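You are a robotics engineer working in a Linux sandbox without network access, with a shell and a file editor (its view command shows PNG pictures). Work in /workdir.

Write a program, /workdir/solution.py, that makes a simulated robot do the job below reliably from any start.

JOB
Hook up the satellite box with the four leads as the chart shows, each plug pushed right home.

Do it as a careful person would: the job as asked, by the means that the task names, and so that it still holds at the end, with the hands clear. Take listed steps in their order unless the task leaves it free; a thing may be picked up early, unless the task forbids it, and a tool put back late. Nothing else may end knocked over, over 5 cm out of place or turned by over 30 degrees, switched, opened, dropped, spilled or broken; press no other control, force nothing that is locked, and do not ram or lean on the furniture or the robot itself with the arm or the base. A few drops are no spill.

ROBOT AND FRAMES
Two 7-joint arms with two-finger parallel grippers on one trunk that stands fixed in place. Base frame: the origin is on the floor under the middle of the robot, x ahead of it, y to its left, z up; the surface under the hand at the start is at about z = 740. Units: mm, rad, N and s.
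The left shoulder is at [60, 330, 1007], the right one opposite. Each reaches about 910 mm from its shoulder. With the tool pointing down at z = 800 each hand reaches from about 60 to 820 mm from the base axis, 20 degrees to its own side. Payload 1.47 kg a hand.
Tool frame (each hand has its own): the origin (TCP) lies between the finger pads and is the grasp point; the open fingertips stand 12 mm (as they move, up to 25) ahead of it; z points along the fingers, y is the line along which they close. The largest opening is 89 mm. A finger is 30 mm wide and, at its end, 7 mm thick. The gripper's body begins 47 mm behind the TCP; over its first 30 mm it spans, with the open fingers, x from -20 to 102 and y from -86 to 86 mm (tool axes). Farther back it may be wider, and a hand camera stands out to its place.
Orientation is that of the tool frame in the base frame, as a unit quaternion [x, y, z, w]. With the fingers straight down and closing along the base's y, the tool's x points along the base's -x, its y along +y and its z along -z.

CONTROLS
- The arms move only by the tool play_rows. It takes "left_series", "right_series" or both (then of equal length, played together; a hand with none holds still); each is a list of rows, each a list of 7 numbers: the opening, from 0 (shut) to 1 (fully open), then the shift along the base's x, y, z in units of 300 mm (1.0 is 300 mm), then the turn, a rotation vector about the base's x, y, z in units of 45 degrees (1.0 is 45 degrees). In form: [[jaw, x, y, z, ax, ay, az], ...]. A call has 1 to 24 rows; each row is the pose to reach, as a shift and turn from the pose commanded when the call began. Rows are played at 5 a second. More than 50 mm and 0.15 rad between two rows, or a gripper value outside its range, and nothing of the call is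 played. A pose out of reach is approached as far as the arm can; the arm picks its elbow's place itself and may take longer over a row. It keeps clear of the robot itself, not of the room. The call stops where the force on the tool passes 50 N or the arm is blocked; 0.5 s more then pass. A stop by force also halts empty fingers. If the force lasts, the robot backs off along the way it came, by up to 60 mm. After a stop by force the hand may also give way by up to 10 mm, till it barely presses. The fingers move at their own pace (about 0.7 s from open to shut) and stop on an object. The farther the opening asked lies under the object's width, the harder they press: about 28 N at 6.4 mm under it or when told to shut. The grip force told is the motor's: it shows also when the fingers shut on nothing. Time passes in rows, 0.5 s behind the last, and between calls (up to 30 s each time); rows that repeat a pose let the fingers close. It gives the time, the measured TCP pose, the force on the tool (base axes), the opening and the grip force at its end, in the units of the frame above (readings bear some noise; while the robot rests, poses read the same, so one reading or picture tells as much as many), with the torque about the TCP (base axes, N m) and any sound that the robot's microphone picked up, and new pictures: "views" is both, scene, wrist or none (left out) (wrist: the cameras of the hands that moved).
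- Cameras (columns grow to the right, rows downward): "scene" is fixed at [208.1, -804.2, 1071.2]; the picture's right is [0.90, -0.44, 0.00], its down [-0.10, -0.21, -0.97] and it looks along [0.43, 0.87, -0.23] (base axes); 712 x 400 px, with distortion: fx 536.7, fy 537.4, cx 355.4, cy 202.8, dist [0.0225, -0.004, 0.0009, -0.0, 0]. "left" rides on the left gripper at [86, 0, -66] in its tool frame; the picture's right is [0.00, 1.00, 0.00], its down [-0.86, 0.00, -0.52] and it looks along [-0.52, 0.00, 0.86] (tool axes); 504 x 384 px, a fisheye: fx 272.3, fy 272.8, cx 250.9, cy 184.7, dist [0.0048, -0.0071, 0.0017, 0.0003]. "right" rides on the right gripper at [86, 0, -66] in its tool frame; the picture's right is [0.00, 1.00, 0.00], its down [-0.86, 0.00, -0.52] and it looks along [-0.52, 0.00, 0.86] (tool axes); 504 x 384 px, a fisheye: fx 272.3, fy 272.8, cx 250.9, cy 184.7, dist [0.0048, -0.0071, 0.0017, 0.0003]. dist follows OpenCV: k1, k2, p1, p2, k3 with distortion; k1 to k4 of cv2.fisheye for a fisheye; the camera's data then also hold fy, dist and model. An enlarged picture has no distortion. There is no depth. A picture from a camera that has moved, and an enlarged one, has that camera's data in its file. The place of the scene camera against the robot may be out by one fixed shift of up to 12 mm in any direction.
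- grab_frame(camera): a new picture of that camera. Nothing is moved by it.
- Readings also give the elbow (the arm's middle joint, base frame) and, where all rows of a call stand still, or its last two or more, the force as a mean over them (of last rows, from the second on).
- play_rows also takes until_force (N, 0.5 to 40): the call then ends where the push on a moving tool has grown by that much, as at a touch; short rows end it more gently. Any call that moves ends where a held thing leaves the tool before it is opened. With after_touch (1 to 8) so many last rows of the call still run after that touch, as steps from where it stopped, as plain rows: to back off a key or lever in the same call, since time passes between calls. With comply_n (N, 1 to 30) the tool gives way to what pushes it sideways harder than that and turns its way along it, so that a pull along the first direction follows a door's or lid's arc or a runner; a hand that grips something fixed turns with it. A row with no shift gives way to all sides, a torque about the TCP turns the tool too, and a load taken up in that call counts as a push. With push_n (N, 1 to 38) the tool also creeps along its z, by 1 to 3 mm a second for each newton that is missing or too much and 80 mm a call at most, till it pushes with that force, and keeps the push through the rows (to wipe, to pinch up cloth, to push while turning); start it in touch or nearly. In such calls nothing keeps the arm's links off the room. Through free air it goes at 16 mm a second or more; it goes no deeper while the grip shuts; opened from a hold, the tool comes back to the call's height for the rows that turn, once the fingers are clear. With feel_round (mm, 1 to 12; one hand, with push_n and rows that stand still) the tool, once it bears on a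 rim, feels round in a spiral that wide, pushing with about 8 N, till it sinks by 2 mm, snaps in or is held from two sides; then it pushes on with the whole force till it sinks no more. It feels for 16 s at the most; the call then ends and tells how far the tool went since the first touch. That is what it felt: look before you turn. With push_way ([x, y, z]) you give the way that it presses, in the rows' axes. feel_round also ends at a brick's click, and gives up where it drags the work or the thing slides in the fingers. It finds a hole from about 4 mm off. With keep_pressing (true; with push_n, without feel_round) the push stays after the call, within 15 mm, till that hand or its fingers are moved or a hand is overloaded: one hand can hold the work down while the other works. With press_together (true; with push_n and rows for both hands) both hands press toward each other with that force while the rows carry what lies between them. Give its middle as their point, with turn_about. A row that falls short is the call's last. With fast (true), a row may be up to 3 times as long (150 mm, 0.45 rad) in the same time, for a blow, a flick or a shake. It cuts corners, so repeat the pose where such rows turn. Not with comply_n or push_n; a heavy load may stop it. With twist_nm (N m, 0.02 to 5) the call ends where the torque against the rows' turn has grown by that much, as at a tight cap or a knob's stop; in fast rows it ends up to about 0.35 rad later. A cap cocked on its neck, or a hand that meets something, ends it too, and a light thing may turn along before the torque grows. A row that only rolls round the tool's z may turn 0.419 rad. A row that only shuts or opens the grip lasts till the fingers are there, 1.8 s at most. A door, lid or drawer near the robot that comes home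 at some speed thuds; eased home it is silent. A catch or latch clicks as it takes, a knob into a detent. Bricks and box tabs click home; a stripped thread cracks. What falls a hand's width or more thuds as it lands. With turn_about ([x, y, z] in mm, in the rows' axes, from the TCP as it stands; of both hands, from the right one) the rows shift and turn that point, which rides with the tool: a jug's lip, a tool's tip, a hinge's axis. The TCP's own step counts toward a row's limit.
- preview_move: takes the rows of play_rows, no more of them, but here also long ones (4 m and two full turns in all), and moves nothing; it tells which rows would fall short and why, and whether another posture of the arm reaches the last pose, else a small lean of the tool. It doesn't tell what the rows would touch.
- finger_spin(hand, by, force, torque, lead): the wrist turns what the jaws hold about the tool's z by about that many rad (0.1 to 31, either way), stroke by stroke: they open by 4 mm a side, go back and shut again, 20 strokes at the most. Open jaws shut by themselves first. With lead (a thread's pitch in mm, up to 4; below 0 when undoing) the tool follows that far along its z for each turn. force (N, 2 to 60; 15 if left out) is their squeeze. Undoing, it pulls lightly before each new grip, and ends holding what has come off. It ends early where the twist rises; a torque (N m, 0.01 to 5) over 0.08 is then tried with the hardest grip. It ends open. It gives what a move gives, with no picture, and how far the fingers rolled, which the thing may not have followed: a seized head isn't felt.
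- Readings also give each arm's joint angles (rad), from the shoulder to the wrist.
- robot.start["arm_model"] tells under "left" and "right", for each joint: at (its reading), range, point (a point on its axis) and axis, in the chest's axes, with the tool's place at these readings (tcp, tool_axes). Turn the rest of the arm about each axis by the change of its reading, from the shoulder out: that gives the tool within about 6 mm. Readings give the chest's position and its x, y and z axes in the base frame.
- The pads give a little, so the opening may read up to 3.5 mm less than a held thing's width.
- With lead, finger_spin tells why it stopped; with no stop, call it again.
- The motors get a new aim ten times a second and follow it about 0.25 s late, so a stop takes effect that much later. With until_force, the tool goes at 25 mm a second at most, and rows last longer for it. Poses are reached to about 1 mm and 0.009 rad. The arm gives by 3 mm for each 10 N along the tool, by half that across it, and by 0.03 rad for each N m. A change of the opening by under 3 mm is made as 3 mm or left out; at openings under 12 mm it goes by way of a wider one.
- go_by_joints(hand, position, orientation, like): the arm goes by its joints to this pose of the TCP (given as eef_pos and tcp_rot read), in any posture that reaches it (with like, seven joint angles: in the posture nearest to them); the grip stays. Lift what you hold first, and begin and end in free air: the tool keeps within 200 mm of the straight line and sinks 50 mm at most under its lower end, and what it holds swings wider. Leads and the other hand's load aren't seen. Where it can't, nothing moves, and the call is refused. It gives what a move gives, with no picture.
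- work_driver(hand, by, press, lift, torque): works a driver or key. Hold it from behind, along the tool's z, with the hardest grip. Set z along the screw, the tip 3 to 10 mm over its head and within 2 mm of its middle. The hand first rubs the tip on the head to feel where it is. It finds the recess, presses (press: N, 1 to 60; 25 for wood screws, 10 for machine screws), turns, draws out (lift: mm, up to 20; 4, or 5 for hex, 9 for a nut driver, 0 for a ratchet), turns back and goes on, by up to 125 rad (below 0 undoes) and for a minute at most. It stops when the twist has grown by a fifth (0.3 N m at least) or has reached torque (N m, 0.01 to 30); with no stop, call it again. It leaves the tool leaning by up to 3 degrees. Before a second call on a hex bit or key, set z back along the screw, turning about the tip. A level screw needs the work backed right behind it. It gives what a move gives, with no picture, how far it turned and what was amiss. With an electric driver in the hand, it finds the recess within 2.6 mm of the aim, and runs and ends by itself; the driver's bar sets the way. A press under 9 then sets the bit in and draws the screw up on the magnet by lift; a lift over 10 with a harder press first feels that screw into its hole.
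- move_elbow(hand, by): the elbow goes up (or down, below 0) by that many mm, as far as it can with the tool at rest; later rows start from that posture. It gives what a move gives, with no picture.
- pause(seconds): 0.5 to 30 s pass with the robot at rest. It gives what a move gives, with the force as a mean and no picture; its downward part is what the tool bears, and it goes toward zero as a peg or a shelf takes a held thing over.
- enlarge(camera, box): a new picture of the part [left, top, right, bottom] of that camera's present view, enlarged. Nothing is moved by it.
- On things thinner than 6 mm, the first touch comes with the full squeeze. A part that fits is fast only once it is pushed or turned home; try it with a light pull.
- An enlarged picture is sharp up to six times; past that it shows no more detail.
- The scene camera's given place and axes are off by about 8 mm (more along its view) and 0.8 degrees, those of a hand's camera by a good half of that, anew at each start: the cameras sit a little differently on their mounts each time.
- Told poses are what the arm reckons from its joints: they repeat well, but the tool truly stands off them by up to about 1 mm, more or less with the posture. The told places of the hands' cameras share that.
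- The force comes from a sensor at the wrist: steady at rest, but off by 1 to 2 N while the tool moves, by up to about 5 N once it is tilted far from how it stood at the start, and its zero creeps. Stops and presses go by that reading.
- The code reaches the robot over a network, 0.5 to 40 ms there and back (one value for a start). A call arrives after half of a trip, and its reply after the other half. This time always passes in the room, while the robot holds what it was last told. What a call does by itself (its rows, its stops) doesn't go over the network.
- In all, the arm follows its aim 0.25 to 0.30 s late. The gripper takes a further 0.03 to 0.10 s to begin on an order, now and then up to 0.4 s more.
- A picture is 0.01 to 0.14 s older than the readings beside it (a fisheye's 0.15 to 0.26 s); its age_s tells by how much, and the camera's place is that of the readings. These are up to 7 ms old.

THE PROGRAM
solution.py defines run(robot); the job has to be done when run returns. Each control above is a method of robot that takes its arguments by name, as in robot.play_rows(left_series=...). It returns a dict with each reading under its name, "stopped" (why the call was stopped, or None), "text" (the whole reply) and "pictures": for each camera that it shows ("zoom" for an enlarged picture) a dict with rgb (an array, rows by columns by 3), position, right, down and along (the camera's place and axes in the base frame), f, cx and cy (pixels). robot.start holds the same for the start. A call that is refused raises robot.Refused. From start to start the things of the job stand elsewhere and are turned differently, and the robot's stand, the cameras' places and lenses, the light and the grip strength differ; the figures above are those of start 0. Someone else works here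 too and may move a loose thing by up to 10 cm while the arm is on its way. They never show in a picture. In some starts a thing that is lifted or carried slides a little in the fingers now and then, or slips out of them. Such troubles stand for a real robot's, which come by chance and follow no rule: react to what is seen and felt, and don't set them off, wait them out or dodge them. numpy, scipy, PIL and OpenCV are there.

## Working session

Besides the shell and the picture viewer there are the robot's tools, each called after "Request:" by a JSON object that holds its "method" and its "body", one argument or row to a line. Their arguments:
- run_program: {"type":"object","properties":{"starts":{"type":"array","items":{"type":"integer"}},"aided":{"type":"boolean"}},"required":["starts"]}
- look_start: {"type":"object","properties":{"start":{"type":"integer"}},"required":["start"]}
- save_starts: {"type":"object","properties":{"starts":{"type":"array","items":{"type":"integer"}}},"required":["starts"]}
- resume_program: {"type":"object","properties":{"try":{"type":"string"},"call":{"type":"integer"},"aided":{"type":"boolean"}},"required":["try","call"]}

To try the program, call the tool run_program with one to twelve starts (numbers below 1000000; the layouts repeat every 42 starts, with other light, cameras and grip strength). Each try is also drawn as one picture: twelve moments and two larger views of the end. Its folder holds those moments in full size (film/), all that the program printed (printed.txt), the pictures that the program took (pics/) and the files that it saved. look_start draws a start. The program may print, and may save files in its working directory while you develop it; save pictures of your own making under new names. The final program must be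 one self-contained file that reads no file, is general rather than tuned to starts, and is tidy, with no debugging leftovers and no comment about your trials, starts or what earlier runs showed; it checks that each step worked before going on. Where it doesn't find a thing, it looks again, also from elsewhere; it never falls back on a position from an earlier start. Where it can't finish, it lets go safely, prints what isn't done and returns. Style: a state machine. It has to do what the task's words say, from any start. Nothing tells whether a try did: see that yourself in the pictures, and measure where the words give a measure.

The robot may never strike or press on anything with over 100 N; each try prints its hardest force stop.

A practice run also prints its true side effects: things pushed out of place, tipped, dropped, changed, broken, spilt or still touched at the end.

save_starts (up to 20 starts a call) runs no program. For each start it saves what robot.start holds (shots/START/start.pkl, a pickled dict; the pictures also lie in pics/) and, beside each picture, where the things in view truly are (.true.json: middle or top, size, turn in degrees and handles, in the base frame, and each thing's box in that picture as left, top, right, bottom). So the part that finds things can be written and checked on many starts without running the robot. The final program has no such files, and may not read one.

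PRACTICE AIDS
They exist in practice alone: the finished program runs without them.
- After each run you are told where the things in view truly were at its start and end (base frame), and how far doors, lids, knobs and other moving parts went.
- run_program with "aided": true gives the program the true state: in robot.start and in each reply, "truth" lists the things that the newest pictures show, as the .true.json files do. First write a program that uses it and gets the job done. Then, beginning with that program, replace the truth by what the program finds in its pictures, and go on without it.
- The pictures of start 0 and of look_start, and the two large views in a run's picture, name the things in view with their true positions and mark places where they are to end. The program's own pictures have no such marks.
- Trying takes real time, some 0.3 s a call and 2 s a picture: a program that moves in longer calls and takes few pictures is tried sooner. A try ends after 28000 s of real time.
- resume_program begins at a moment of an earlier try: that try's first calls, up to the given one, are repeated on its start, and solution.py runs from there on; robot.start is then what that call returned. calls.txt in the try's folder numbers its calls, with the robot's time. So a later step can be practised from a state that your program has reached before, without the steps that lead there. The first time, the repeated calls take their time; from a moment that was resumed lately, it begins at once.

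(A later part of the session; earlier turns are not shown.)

View /workdir/runs/029_start237/film.png

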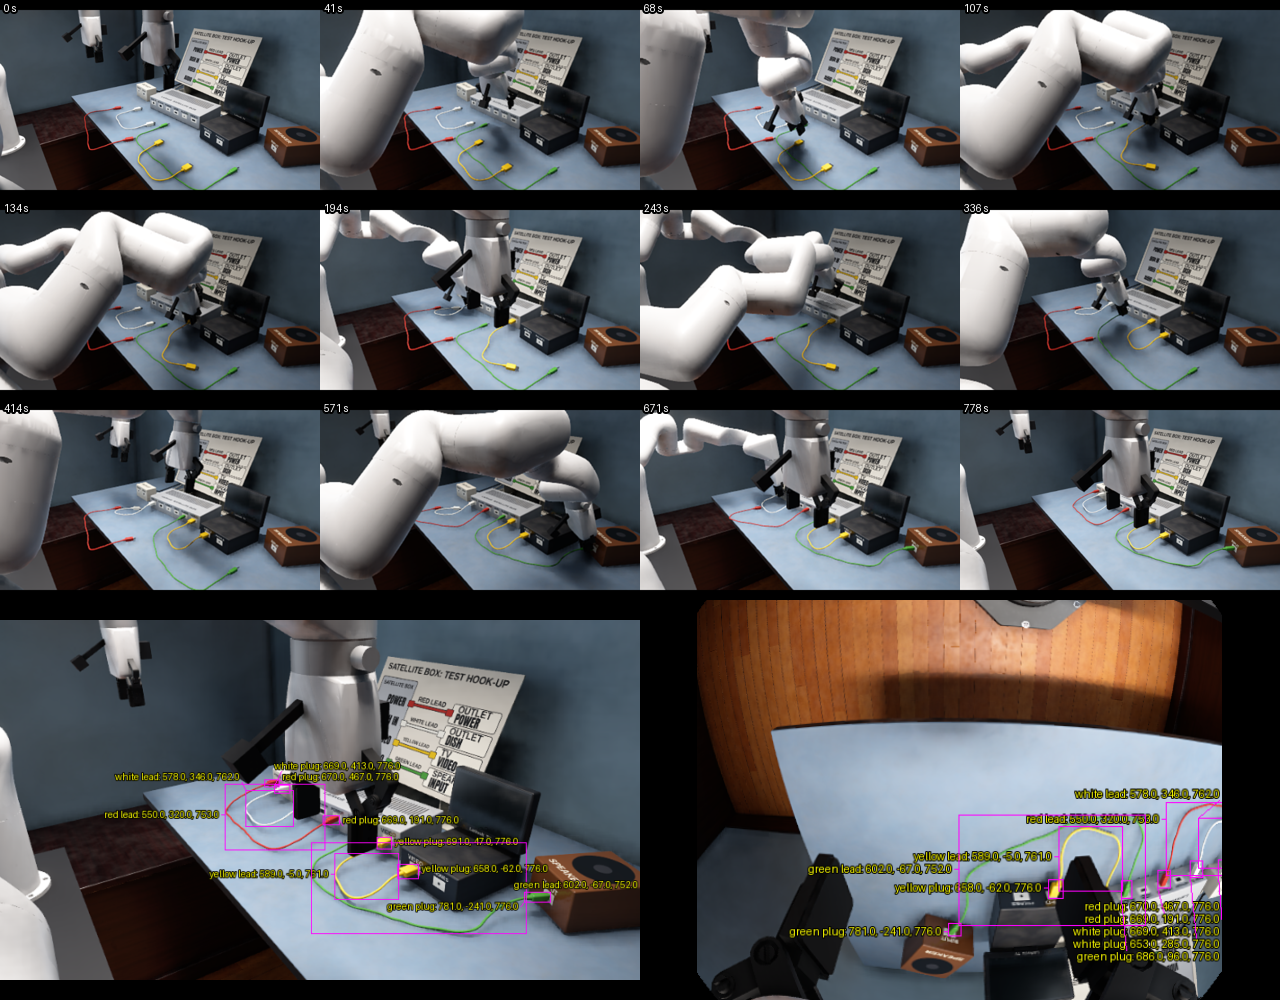

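```bash
cd /workdir && sed -n 420,1050p solution.py
```

```text
            for angle in np.arange(24) * np.pi / 12:
                out = np.array([0, np.cos(angle), np.sin(angle)])
                rows.append((middle + out * socket.hole[0] / 2, np.cross([1, 0, 0], out), out, HOLE_EDGE))
    for label in plates:
        rectangle(np.array([0.0, device.sockets[label].offset, 0.0]), *PLATE, PLATE_EDGE, 2.0)
    points, along, outward, kinds = as_model(rows)
    return points, along, np.where(kinds[:, None] == PLATE_EDGE, -outward, outward), kinds


def dark_to_light(inner, outer):
    return (outer - inner).mean(axis=-1) / 5


def fit_face(view, face, model, slack, reaches=(2.5, 1.2, 0.6)):
    """Fit a face to one picture.  slack: how far it may shift and turn.  Gives pose, edges and share found."""
    state, scale = np.zeros(8), view.scale(face.place)
    slack = np.r_[slack, 0.3, 0.3]
    for reach in reaches:
        edges = find_edges(view, face.nudged(state * slack), model, max(reach * scale, 2), dark_to_light)

        def misses(x):
            return edges.misses(face.nudged(x * slack), (x * slack)[6 + edges.kinds])

        sigma = max(0.4, 0.15 * reach * scale)
        state = least_squares(lambda x: np.r_[soften(misses(x) / sigma), x], state, method="lm").x
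    tolerance = np.where(edges.kinds == HOLE_EDGE, 0.35, 0.2)      # a hole's chamfer blurs its edge
    fitted = edges.kinds[abs(misses(state)) < np.maximum(1.0, tolerance * scale)]
    share = min((fitted == kind).sum() / (model[3] == kind).sum() for kind in set(model[3]))
    return face.nudged(state * slack), edges, share


def centre_face(view, name, face, labels, taken, reach=18):
    """The face shifted so that these sockets lie on their images, keeping its height."""
    drawing = draw_face(name, 1.0)
    rows, columns = drawing.shape
    y = (columns - 1) / 2 - np.arange(-reach, columns + reach)
    z = FACE_ROWS[0] - 0.5 - np.arange(-reach, rows + reach)
    grid = np.stack(np.broadcast_arrays(0.0, y[None], z[:, None]), axis=-1)
    front = sample(cv2.GaussianBlur(view.grey, (0, 0), 0.7 * view.scale(face.place)), view.project(face(grid)))
    bare, scores = bare_part(name, taken, drawing.shape, 1.0).astype(np.uint8), 0
    for label in labels:
        left = int(columns / 2 - DEVICES[name].sockets[label].offset - 21)
        match = cv2.matchTemplate(front[:, left:left + 42 + 2 * reach], drawing[:, left:left + 42],
                                  cv2.TM_CCOEFF_NORMED, mask=bare[:, left:left + 42])
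        scores += np.nan_to_num(match, posinf=0, neginf=0) / len(labels)
    _, score, _, (column, row) = cv2.minMaxLoc(scores)
    middle = np.mean([DEVICES[name].sockets[label].offset for label in labels])
    ray = face([0, middle + reach - column, reach - row]) - view.eye
    found = view.eye + ray * (face.place[2] - view.eye[2]) / ray[2]
    return face.shifted(found - face([0, middle, 0])), score


def measure_face(view, name, face, taken=(), rise=0.7):
    """A device's pose from a close picture of its sockets, with the edges; None if it isn't there."""
    device = DEVICES[name]
    labels = [label for label, socket in device.sockets.items()
              if view.shows(view.project(face([[0, socket.offset + k, 0] for k in (-20, 20)])), 8).all()]
    holes = [label for label in labels if (name, label) not in taken]
    plates = labels if device.shades[1] - device.shades[0] > 0.1 else []
    if not holes + plates:
        return None
    face, score = centre_face(view, name, face, labels, taken)
    slack = [4 + rise, 5, rise, 0.003, 0.003, 0.1 if plates or len(holes) > 1 else 0.002]
    face, edges, share = fit_face(view, face, socket_model(name, holes, plates), slack)
    return (face, edges) if min(score, share) > 0.4 and score + share > 1.25 else None


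def calibrate(sightings):
    """From (face, edges) of one device seen from several places: the camera's fix, the face, and if all agree."""
    face = sightings[-1][0]
    slack = np.r_[4, 4, 8, 0.006, 0.006, 0.006, 0.004,           # the camera
                  10, 10, 1.0, 0.002, 0.002, 0.05, 0.3, 0.3,     # the face and its edges
                  np.tile([0.25, 0.25, 0.25, 0.0005, 0.0005, 0.0005], len(sightings))]   # the arm, each time
    level = Pose(np.r_[face.place[:2], TABLE_Z + SOCKET_HEIGHT], heading(face.yaw))

    def errors(x):
        p = x * slack
        pose = level.nudged(p[7:13])
        return np.concatenate([0.5 * soften(edges.misses(pose.nudged(p[15 + 6 * k:21 + 6 * k]),
                                                         p[13 + edges.kinds], p[:7]) / sigma)
                               for k, (_, edges) in enumerate(sightings)] + [x])

    state = np.zeros(len(slack))
    for sigma in (3.0, 0.4):
        state = least_squares(errors, state, method="lm").x
    agreed = abs(state[15:]).max() < 6 and np.mean(errors(state) ** 2) < 0.4
    return (state * slack)[:7], level.nudged((state * slack)[7:13]), agreed


# --------------------------------------------------------- seeing the leads
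# A plug's pose has its origin in the middle of the body and x toward the nose.

TINTS = {"red": (1.0, -0.6, -0.4), "white": (0.9, 0.0, -0.4),
         "yellow": (0.5, 0.4, -0.9), "green": (-0.7, 1.6, -0.9)}
BODY_EDGE, BOOT_EDGE, SEAM = 0, 1, 2


def lying_pose(colour, x, y, yaw):
    return Pose(np.array([x, y, TABLE_Z + CHART[colour].height / 2]), heading(yaw))


def plug_corners(colour, margin=0.0):
    lead = CHART[colour]
    half = np.array([BODY, lead.width, lead.height]) / 2 + margin
    return box_corners(-half - [BOOT[0], 0, 0], half + [lead.nose, 0, 0])


class TableMap:
    """A picture laid on the table, a pixel to a mm (rows along x), with a mask for each lead."""
    LEVEL = TABLE_Z + 7

    def __init__(self, view, middle, half, faces):
        self.view = view
        self.origin = np.round(middle[:2]) - half
        x, y = np.mgrid[:2 * half[0], :2 * half[1]] + self.origin[:, None, None]
        pixels = view.project(np.stack([x, y, np.full(x.shape, self.LEVEL)], axis=-1))
        self.rgb = sample(cv2.GaussianBlur(view.rgb, (0, 0), max(0.5, 0.5 * view.scale(middle))), pixels)
        self.open = view.shows(pixels)
        for name, face in faces.items():
            for low, high in solids(name):
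                self.open &= ~self.shade(face(box_corners(np.subtract(low, 3), np.add(high, 3))))
        fronts = np.array(sorted((face.place[1], face.place[0]) for face in faces.values()))
        self.open &= x < np.interp(y, *fronts.T) + 70
        self.masks = self.sort_colours()

    def sort_colours(self):
        table = np.median(self.rgb[self.open & (self.rgb[..., 2] > 0.85 * self.rgb[..., 0])], axis=0)
        redness, yellowness = np.moveaxis(-np.diff(np.log((self.rgb + 8) / (table + 8))), -1, 0)
        dark = self.rgb.max(axis=-1) < 0.4 * table.max()
        floor = self.open & ((redness > 0.25) | dark)
        for axis in (1, 0):
            beyond = (floor & self.open).sum(axis) > 0.55 * self.open.sum(axis)
            self.open &= np.expand_dims(~ndimage.binary_opening(beyond, iterations=6, border_value=1), axis)
        plain = np.where((self.open & ~dark)[..., None], self.rgb, table)
        excess = (self.rgb + 8) / (cv2.medianBlur(plain.astype(np.uint8), 61) + 8.0) - 1
        hues = {"red": (redness > 0.3) & (yellowness < 0.15 + 0.4 * redness),
                "yellow": (yellowness > 0.33) & (redness > -0.02) & (redness < 0.5 * yellowness),
                "green": (redness < -0.04) & (yellowness - redness > 0.3),
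                "white": (abs(redness - 0.1) < 0.2) & (abs(yellowness - 0.1) < 0.2)}
        masks = {}
        for colour, hue in hues.items():
            tint = excess @ TINTS[colour] * self.open
            labels, _ = ndimage.label(hue & (tint > np.maximum(0.1, 0.45 * ndimage.maximum_filter(tint, 7))))
            masks[colour] = (labels > 0) & (np.bincount(labels.ravel(), tint.ravel())[labels] > 12)
        return masks

    def cells(self, points):
        """(column, row) of the places under these points."""
        return (points[..., :2] - self.origin)[..., ::-1]

    def shade(self, corners):
        """The part of the map that a convex thing with these corners hides."""
        eye = self.view.eye
        spots = eye + (corners - eye) * ((eye[2] - self.LEVEL) / np.maximum(eye[2] - corners[:, 2:], 20))
        outline = cv2.convexHull(np.round(self.cells(spots)).astype(np.int32))
        return cv2.fillConvexPoly(np.zeros(self.rgb.shape[:2], np.uint8), outline, 1) > 0

    def plugs(self, colour, seated=(), least=0.7):
        """The loose plugs of that colour, the clearest first; seated: poses of plugs to pass over."""
        mask = self.masks[colour].copy()
        for pose in seated:
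            mask &= ~self.shade(pose(plug_corners(colour, 4)))
        width = CHART[colour].width
        across, along = np.mgrid[-18:19, -36:25]
        outside = np.minimum(np.maximum(abs(across) - width / 2, abs(along) - BODY / 2), np.maximum(
            abs(across) - np.interp(-along, [BODY / 2, BODY / 2 + BOOT[0] + 2], [BOOT[1], CORD]), along))
        drawing = np.clip(0.7 - outside / 2, 0, 1).astype(np.float32)
        across, along = np.mgrid[-24:25, -50:39]
        patch = np.stack([along, across, 0 * along], axis=-1)
        image = cv2.GaussianBlur(mask.astype(np.float32), (0, 0), 0.8)
        bulk = cv2.GaussianBlur(image, (0, 0), 6)
        found = []
        while bulk.max() > 0.45:
            row, column = np.unravel_index(bulk.argmax(), bulk.shape)
            cv2.circle(bulk, (int(column), int(row)), 14, 0, -1)
            tries = []
            for yaw in np.arange(-180, 180, 5) * DEG:
                pose = lying_pose(colour, *(self.origin + [row, column]), yaw)
                scores = cv2.matchTemplate(sample(image, self.cells(pose(patch))), drawing, cv2.TM_CCOEFF_NORMED)
                _, score, _, (forward, left) = cv2.minMaxLoc(scores)
                tries.append((score, Pose(pose([forward - 14, left - 6, 0]), pose.axes)))
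            found.append(max(tries, key=lambda item: item[0]))
        plugs = []
        for score, pose in sorted(found, key=lambda item: -item[0]):
            if score > least and all(np.linalg.norm(pose.place - other.place) > 20 for other in plugs):
                plugs.append(pose)
        return plugs

    def cord(self, colour, plug):
        """Frames along a plug's cord, each with its x toward the plug."""
        image = cv2.GaussianBlur(self.masks[colour].astype(np.float32), (0, 0), 1.5)
        place, yaw, frames = plug([-BODY / 2 - BOOT[0], 0, 0]), plug.yaw, []
        bends = np.arange(-30, 31, 3) * DEG
        for step in range(38):
            rays = np.array([[place - k * ahead(yaw + bend) for k in range(3, 12, 2)] for bend in bends])
            scores = sample(image, self.cells(rays)).mean(axis=1) - 0.1 * abs(bends)
            yaw += bends[scores.argmax()]
            place = place - 5 * ahead(yaw)
            if scores.max() > 0.4 and step > 2:
                frames.append(Pose(place, heading(yaw)))
        return frames

    def crowding(self, colour, frame, back, front, half):
        """How many square mm of other leads show in that rectangle of the frame."""
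        along, across = np.mgrid[back:front, -half:half + 0.5]
        cells = self.cells(Pose(frame.place, heading(frame.yaw))(np.stack([along, across, 0 * along], axis=-1)))
        return sum(int(sample(mask.view(np.uint8), cells).sum()) for name, mask in self.masks.items() if name != colour)

    def covers(self, points):
        return sample(self.open.view(np.uint8), self.cells(points)).all()


def plug_outline(colour, eye, gripped):
    """The outline of a plug's body and boot as seen from eye (in its frame), but for what the pads darken."""
    lead = CHART[colour]
    half = np.array([BODY, lead.width, lead.height]) / 2 - ROUNDING
    corners = box_corners(-half, half)
    sight = unit(-eye)
    plane = np.linalg.svd(sight[None])[2][1:]

    def flat(points):
        return np.float32((points - eye) @ plane.T / ((points - eye) @ sight)[..., None] * np.linalg.norm(eye))

    def beside(rows, points, margin):
        hull = cv2.convexHull(flat(np.vstack(points)))
        return [row for row in rows if cv2.pointPolygonTest(hull, flat(row[0]).tolist(), True) < -margin]

    starts = corners[cv2.convexHull(flat(corners), returnPoints=False)[:, 0]]
    stops = np.roll(starts, -1, axis=0)
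    outs = unit(np.cross(stops - starts, starts - eye))
    outs *= np.sign((outs * starts).sum(axis=1, keepdims=True))
    body = []
    for start, stop, out, following in zip(starts, stops, outs, np.roll(outs, -1, axis=0)):
        body += line_edge(start + ROUNDING * out, stop + ROUNDING * out, out, BODY_EDGE, 0.8)
        count = round(4 * np.linalg.norm(following - out))
        for between in unit(out + (following - out) * (np.arange(count)[:, None] + 0.5) / max(count, 1)):
            body.append((stop + ROUNDING * between, np.cross(sight, between), between, BODY_EDGE))
    if gripped:
        body = [row for row in body if abs(row[2][1]) < 0.85]
    ring = np.array([[0, np.cos(angle), np.sin(angle)] for angle in np.arange(36) * np.pi / 18])
    root, end = np.array([-BODY / 2, 0, 0]), np.array([-BODY / 2 - BOOT[0], 0, 0])
    boot = [row for out in unit(np.cross(sight, [1, 0, 0])) * [[1], [-1]]
            for row in line_edge(root + out * BOOT[1], end + out * BOOT[2], out, BOOT_EDGE, 0.8)]
    rim = beside([(end + BOOT[2] * out, np.cross([1, 0, 0], out), out, BOOT_EDGE) for out in ring
                  if out @ sight > 0 or sight[0] > 0.5], [end + ring * CORD, 2 * end + ring * CORD], 0.3)
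    seam = [(root + BOOT[1] * out, np.cross([1, 0, 0], out), out, SEAM) for out in ring if gripped and out[2] > 0.1]
    return as_model(beside(body, [root + ring * BOOT[1], end + ring * BOOT[2], 2 * end + ring * BOOT[2]], 0.5)
                    + beside(boot, [corners], ROUNDING + 0.5) + rim + seam)


def fit_plug(view, colour, pose, slack, start=(0,) * 6, gripped=False):
    """Fit a plug's outline to a picture.  slack: how far it may shift and turn.  Gives pose and share found."""
    slack, scale = np.r_[slack, 0.1, 0.1, 0.1], view.scale(pose.place)
    state = np.r_[start, 0, 0, 0] / slack
    expected = len(plug_outline(colour, pose.local(view.eye), gripped)[0])

    def strength(inner, outer):
        either_way = (model[3] == SEAM) | (colour == "white" and pose.place[2] > TABLE_Z + 25)
        return np.maximum((inner - outer) @ TINTS[colour] / 2.5,
                          either_way[:, None] * np.linalg.norm(inner - outer, axis=-1) / 3)

    def misses(x):
        return edges.misses(pose.nudged(x * slack), (x * slack)[6 + edges.kinds] - 0.3 / scale) / scale

    reaches, tolerance = ((1.6, 1.0, 1.0), 0.15) if gripped else ((3.0, 2.0, 1.0, 0.6), 0.35)
    for reach in reaches:
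        now = pose.nudged(state * slack)
        model = plug_outline(colour, now.local(view.eye), gripped)
        edges = find_edges(view, now, model, max(reach * scale, 2), strength)
        state = least_squares(lambda x: np.r_[0.5 * soften(misses(x) / (0.25 * reach)), x], state, method="lm").x
< truncated lines 271-317 >
... = (shifts + points)[..., 2] > horizon
    contrast = np.clip(1 - inner / outer, -0.2, 0.6) * shown
    scores = contrast.sum(axis=1) / np.maximum(shown.sum(axis=1), len(points) / 2)
    best = scores.argmax()
    if scores[best] < 0.2:
        return None
    model = tuple(column[shown[best]] for column in (points, along, outward, kinds))
    found, _, share = fit_face(view, Pose(socket(shifts[best, 0]), socket.axes), model,
                               [0.01, 1, 1, 1e-4, 1e-4, 1e-4], (0.8, 0.5))
    if abs(found.place[2] - TABLE_Z - SOCKET_HEIGHT) > 2.2:     # too much for a fault in height: the device has slid
        ray = found.place - view.eye
        found = found.shifted(ray * (socket.place[2] - found.place[2]) / ray[2])
    return found if share > 0.4 else None


# ------------------------------------------------------------------ the arms

WIDEST = 89.0
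HOLDING_FORCE = 30.0
ELBOW_OUT = (1.0, -0.6, -0.6, 2.3, -0.3, 1.3, -2.6)      # two postures; each turns the hand farther one way
ELBOW_IN = (-1.3, -0.6, 0.7, 2.3, 0.3, 1.3, 2.3)
TRAVEL_Z = TABLE_Z + 125     # a TCP this high keeps the fingers over all but the television's screen
OVERHEAD_Z = TABLE_Z + 240   # and this high, over that too


def hand_boxes(opening):
    """The boxes (low and high corner) that fingers, gripper, wrist and camera fill, in the tool frame."""
    half = opening / 2
    return [((-FINGER_HALF, -half - FINGER_THICK, 5), (FINGER_HALF, half + FINGER_THICK, FINGER_REACH)),
            ((-FINGER_HALF, -half - 18, -25), (FINGER_HALF, half + 18, 5)),
            ((-20, -half - 42, -77), (20, half + 42, -25)),
            ((-38, -60, -140), (38, 60, -77)),
            ((-42, -42, -260), (42, 42, -140)),
            ((20, -22, -100), (125, 22, -47))]


def hand_points(opening):
    """Points all over a hand, in its tool frame."""
    return np.vstack([np.stack(np.meshgrid(*(np.linspace(a, b, int((b - a) / 15) + 2) for a, b in zip(low, high))),
                               axis=-1).reshape(-1, 3) for low, high in hand_boxes(opening)])


def clearance(points, obstacles):
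    """The least distance from these points to any of the boxes (frame, low corner, high corner)."""
    return min((np.linalg.norm(local - np.clip(local, low, high), axis=1).min()
                for frame, low, high in obstacles for local in [frame.local(points)]), default=np.inf)


def poses_between(start, end, pace, twist=0.13):
    shift, swing = end.place - start.place, turn_between(start.axes, end.axes)
    count = int(max(np.linalg.norm(shift) / pace, np.linalg.norm(swing) / twist)) + 1
    return [Pose(start.place + shift * part, turn(swing * part) @ start.axes)
            for part in np.arange(1, count + 1) / count]


def raised(pose, height):
    return pose.shifted(UP * max(0.0, height - pose.place[2]))


def way_length(way):
    return sum(np.linalg.norm(end.place - start.place) for start, end in zip(way, way[1:]))


def is_clear(way, points, obstacles, least):
    """Do these points of the tool keep that far from the obstacles all along the way?"""
    return all(clearance(pose(points), obstacles) > least
               for start, end in zip(way, way[1:]) for pose in [start] + poses_between(start, end, 10))


def find_way(start, goal, points, obstacles, heights=()):
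    """Poses that lead from start to goal with these points of the tool clear of the obstacles, or None.

    It is the shortest of the ways that go straight, pass nearer to the robot or pass at one of these heights.
    """
    least = min(8.0, clearance(np.vstack([start(points), goal(points)]), obstacles) - 0.5)
    lanes = min(start.place[0], goal.place[0]) - np.array([30, 60, 100])
    detours = [[Pose(np.r_[lane, pose.place[1:]], pose.axes) for pose in (start, goal)] for lane in lanes]
    detours += [[raised(start, height), raised(goal, height)] for height in heights]
    ways = sorted(([start, *detour, goal] for detour in [[]] + detours), key=way_length)
    return next((way[1:] for way in ways if is_clear(way, points, obstacles, least)), None)


class Arm:
    """One arm with its gripper and camera, and its latest readings.

    obstacles(arm) tells what is in its way; what the robot hears meanwhile is added to the set sounds.
    """

    def __init__(self, robot, hand, obstacles, sounds):
        self.robot, self.hand, self.side = robot, hand, SIDE[hand]
        self.obstacles, self.sounds = obstacles, sounds
        self.read(robot.start)
        self.tare()
        self.opening = WIDEST
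        self.posture = ELBOW_OUT
        self.fix = np.zeros(7)
        self.lens = View(robot.start["pictures"][hand], self.fix)
        self.mount = self.pose.inverse() @ self.lens.told

    def read(self, reply):
        self.pose = Pose(np.array(reply[f"{self.hand}_eef_pos"], float),
                         Rotation.from_quat(reply[f"{self.hand}_tcp_rot"]).as_matrix())
        self.force = np.array(reply.get(f"{self.hand}_mean force", reply[f"{self.hand}_force"]), float)
        self.joints = list(reply[f"{self.hand}_joint angles"])
        self.width = reply[f"{self.hand}_grip_width"]
        self.sounds |= {sound for sound in ("snap", "pop") if sound in str(reply.get("heard"))}

    def tare(self):
        """Take the hand as bearing no load now."""
        self.idle_force, self.aim = self.force, self.pose.place

    @property
    def load(self):
        return self.force - self.idle_force

    def row(self, shift, swing):
        return [float(value) for value in (self.opening / WIDEST, *(shift / 300), *(swing / (45 * DEG)))]

    def rows_to(self, poses):
        return [self.row(pose.place - self.pose.place, turn_between(self.pose.axes, pose.axes)) for pose in poses]

    def play(self, rows, **options):
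        """Play these rows; False if the call was stopped."""
        reply = self.robot.play_rows(**{f"{self.hand}_series": rows}, **options)
        self.read(reply)
        if reply["stopped"]:
            self.aim = self.pose.place
        return not reply["stopped"]

    def move(self, *targets, pace=40.0, rest=1, **options):
        """Go through these poses on straight lines; False if the hand was stopped or fell short."""
        poses = [pose for start, end in zip((self.pose, *targets), targets) for pose in poses_between(start, end, pace)]
        while poses:
            batch, poses = poses[:20], poses[20:]
            if (not self.play(self.rows_to(batch + batch[-1:] * rest), **options)
                    or np.linalg.norm(self.pose.place - batch[-1].place) > 6
                    or np.linalg.norm(turn_between(self.pose.axes, batch[-1].axes)) > 0.04):
                return False
            if poses:
                poses = poses_between(self.pose, poses[0], pace) + poses[1:]
        return True

    def nudge(self, shift, swing=(0, 0, 0), rest=0, **options):
        """Change the commanded pose by a small step."""
        self.aim = self.aim + shift
        return self.play([self.row(np.asarray(shift, float), np.asarray(swing, float))] * (1 + rest), **options)

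    def ease_off(self):
        """Give way till the hand barely presses."""
        self.nudge(0.8 * (self.pose.place - self.aim), rest=2)
        for _ in range(4):
            if np.linalg.norm(self.load) > 3:
                self.nudge(self.load * [0.35, 0.2, 0.2], rest=2)

    def grip(self, opening):
        self.opening = opening
        self.nudge([0, 0, 0], rest=3)

    def close_on(self, width):
        """Shut the fingers on a thing that wide; they open again if they miss it or meet it askew."""
        opening = self.opening
        self.tare()
        self.grip(0.0)
        held = abs(self.width - width) < 1.5
        if not held:
            self.grip(opening)
        return held

    def way_to(self, target):
        """Poses that lead from over the hand's place across, round what is in the way, and down to the target."""
        start, goal = raised(self.pose, TRAVEL_Z), raised(target, TRAVEL_Z)
        way = find_way(start, goal, hand_points(self.opening), self.obstacles(self), (TRAVEL_Z + 55, OVERHEAD_Z))
        return (way or [raised(start, OVERHEAD_Z), raised(goal, OVERHEAD_Z)]) + [target]

    def can_travel(self, target, *onward):
        return self.reaches(raised(self.pose, TRAVEL_Z), *self.way_to(target), *onward)

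    def travel(self, target, opening=WIDEST):
        """Go up, across and down to that pose; the fingers take the opening once they are clear."""
        for _ in range(2):       # a move ends early where a thing leaves the fingers
            if self.pose.place[2] < TRAVEL_Z - 10:
                self.move(raised(self.pose, TRAVEL_Z), pace=25, rest=0)
        if clearance(self.pose(hand_points(opening)), self.obstacles(self)) > 5:
            self.opening = opening
        arrived = self.move(*self.way_to(target), rest=2)
        if arrived and self.opening != opening:
            self.grip(opening)
        return arrived

    @property
    def twisted(self):
        """Has a joint wound round far from the arm's chosen posture?"""
        return abs(np.subtract(self.joints, self.posture)).max() > 2.2

    def untwist(self, pose):
        """Go to that pose in the chosen posture."""
        try:
            self.read(self.robot.go_by_joints(hand=self.hand, position=pose.place.tolist(), like=list(self.posture),
                                              orientation=Rotation.from_matrix(pose.axes).as_quat().tolist()))
        except self.robot.Refused:
            print(f"The {self.hand} arm can't change its posture here.")

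    def drag(self, pinch, goal):
        """Take that hold, bring it to the goal low over the table and let go.

        The fingers come down shut and part only right over the lead, which sweeps other cords aside.
        """
        if not self.travel(pinch.tool.shifted(UP * 50), 0.0):
            return
        self.move(raised(pinch.tool, TABLE_Z + pinch.top + 4 + FINGER_REACH), until_force=5)
        self.grip(pinch.opening)
        if not self.move(pinch.tool, until_force=5):
            self.nudge(UP * 0.7)
        self.grip(0.0)
        if 1 < self.width < pinch.width + 2:
            self.move(self.pose.shifted(UP * 7), goal.shifted(UP * 7), goal.shifted(UP), until_force=5)
        self.grip(pinch.opening)

    def hold_down(self, touch):
        """Press the open fingers down on a thing that they touch at that pose."""
        if not (self.travel(touch.shifted(UP * 25)) and self.move(touch.shifted(UP * 5), pace=10, rest=2)):
            return False
        self.tare()
        for _ in range(12):
            if self.load[2] < HOLDING_FORCE:
                self.nudge(np.array([-0.4 * (self.load[2] > 2), 0, -3]), rest=2)
        return self.load[2] > HOLDING_FORCE / 2

    def reaches(self, *poses):
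        reply = self.robot.preview_move(**{f"{self.hand}_series": self.rows_to(poses)})
        return "fall short" not in reply["text"]

    def viewpoint(self, point, yaw, slant, distance, lean):
        """The tool pose whose camera sees the point from that far, slant away from straight above."""
        axes = hand_axes(yaw, lean)
        eye = point + distance * (np.cos(slant) * UP - np.sin(slant) * ahead(yaw))
        return Pose(eye - axes @ self.mount.place, axes)

    def picture(self):
        return View(self.robot.grab_frame(camera=self.hand)["pictures"][self.hand], self.fix)

    def zoom(self, point, half):
        """An enlarged picture round that point, half pixels of the plain picture each way."""
        pixel = self.lens.project(self.lens.told((self.pose @ self.mount).local(point)), self.fix)
        pixel = np.clip(pixel, half, np.array(self.lens.grey.shape[::-1]) - half).astype(int)
        box = [int(value) for value in (*(pixel - half), *(pixel + half))]
        return View(self.robot.enlarge(camera=self.hand, box=box)["pictures"]["zoom"], self.fix)


# ------------------------------------------------------------------ planning

LEANS = np.array([20, 10, 2]) * DEG     # how far forward the fingers may point while they hold a plug
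BARE_FRONT = 4.5                        # so much of a plug's body stands out before the fingers
SPECKS = 5                              # square mm of another lead that don't count as being in the way


@dataclass
class Pinch:
    """A hold on a plug or on its cord that is good for dragging it."""
    tool: Pose
    width: float         # of what is held
    top: float           # its height over the table
    distance: float      # from the plug's middle

    @property
    def opening(self):
        return self.width + 9


def cheapest_first(rated):
    return [item for _, item in sorted(rated, key=lambda pair: pair[0])]


def grip_pose(plug, yaw, lean):
    """The tool pose for taking that plug by its body, the fingertips just off the table."""
    pitch = np.clip(plug.pitch, -lean, LEANS[0] + 3 * DEG - lean)
    axes = hand_axes(0, lean)
    toe, heel = axes @ [-FINGER_HALF, 0, FINGER_REACH], axes @ [FINGER_HALF, 0, FINGER_REACH]
    hold = Pose(np.array([BODY / 2 - BARE_FRONT - toe[0], 0, -6 - heel[2]]), axes)
    tool = Pose(plug.place, heading(yaw, pitch)) @ hold
    return raised(tool, TABLE_Z + 1.6 - (tool.axes @ [FINGER_HALF, 0, FINGER_REACH])[2])


def squared(held):
    """A plug's pose in the tool's frame once the pads have centred and squared it."""
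    forward, left = unit(held.axes[:, 0] * [1, 0, 1]), np.array([0.0, 1.0, 0.0])
    return Pose(held.place * [1, 0, 1], np.column_stack([forward, left, np.cross(forward, left)]))


def good_hold(held):
    """Can a plug that is held so be pushed home, with the hand clear of the device and the table?"""
    toe = held.local([-FINGER_HALF, 0, FINGER_REACH])
    return toe[0] < BODY / 2 - 1 and -5 * DEG < np.arcsin(held.axes[2, 0]) < 37 * DEG


def free_opening(table, colour, plug):
    """The widest opening at which the fingers fit round that plug clear of other leads, or None."""
    for spare in (14, 10, 6):
        opening = CHART[colour].width + spare
        if table.crowding(colour, plug, -26, 13, opening / 2 + FINGER_THICK) <= SPECKS:
            return opening
    return None


def pinches(table, colour, plug, used):
    """Holds for dragging that plug, the nearest and freest first; holds like those used before come later."""
    lead, (sine, cosine) = CHART[colour], abs(plug.axes[2, 1:])
    section = (cosine * lead.width + sine * lead.height, sine * lead.width + cosine * lead.height)
    holds = [(Pose(plug([x, 0, 0]), heading(plug.yaw)), *section) for x in (0, -8, 8, -18, 18)]
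    holds += [(frame, 2 * CORD, 2 * CORD) for frame in table.cord(colour, plug)[::2] if table.covers(frame.place)]
    rated = []
    for frame, width, top in holds:
        distance = np.linalg.norm(frame.place - plug.place)
        crowding = sum(table.crowding(colour, frame, -18, 18, width / 2 + spare) for spare in (4, 8, 13))
        on_body = distance < BODY
```

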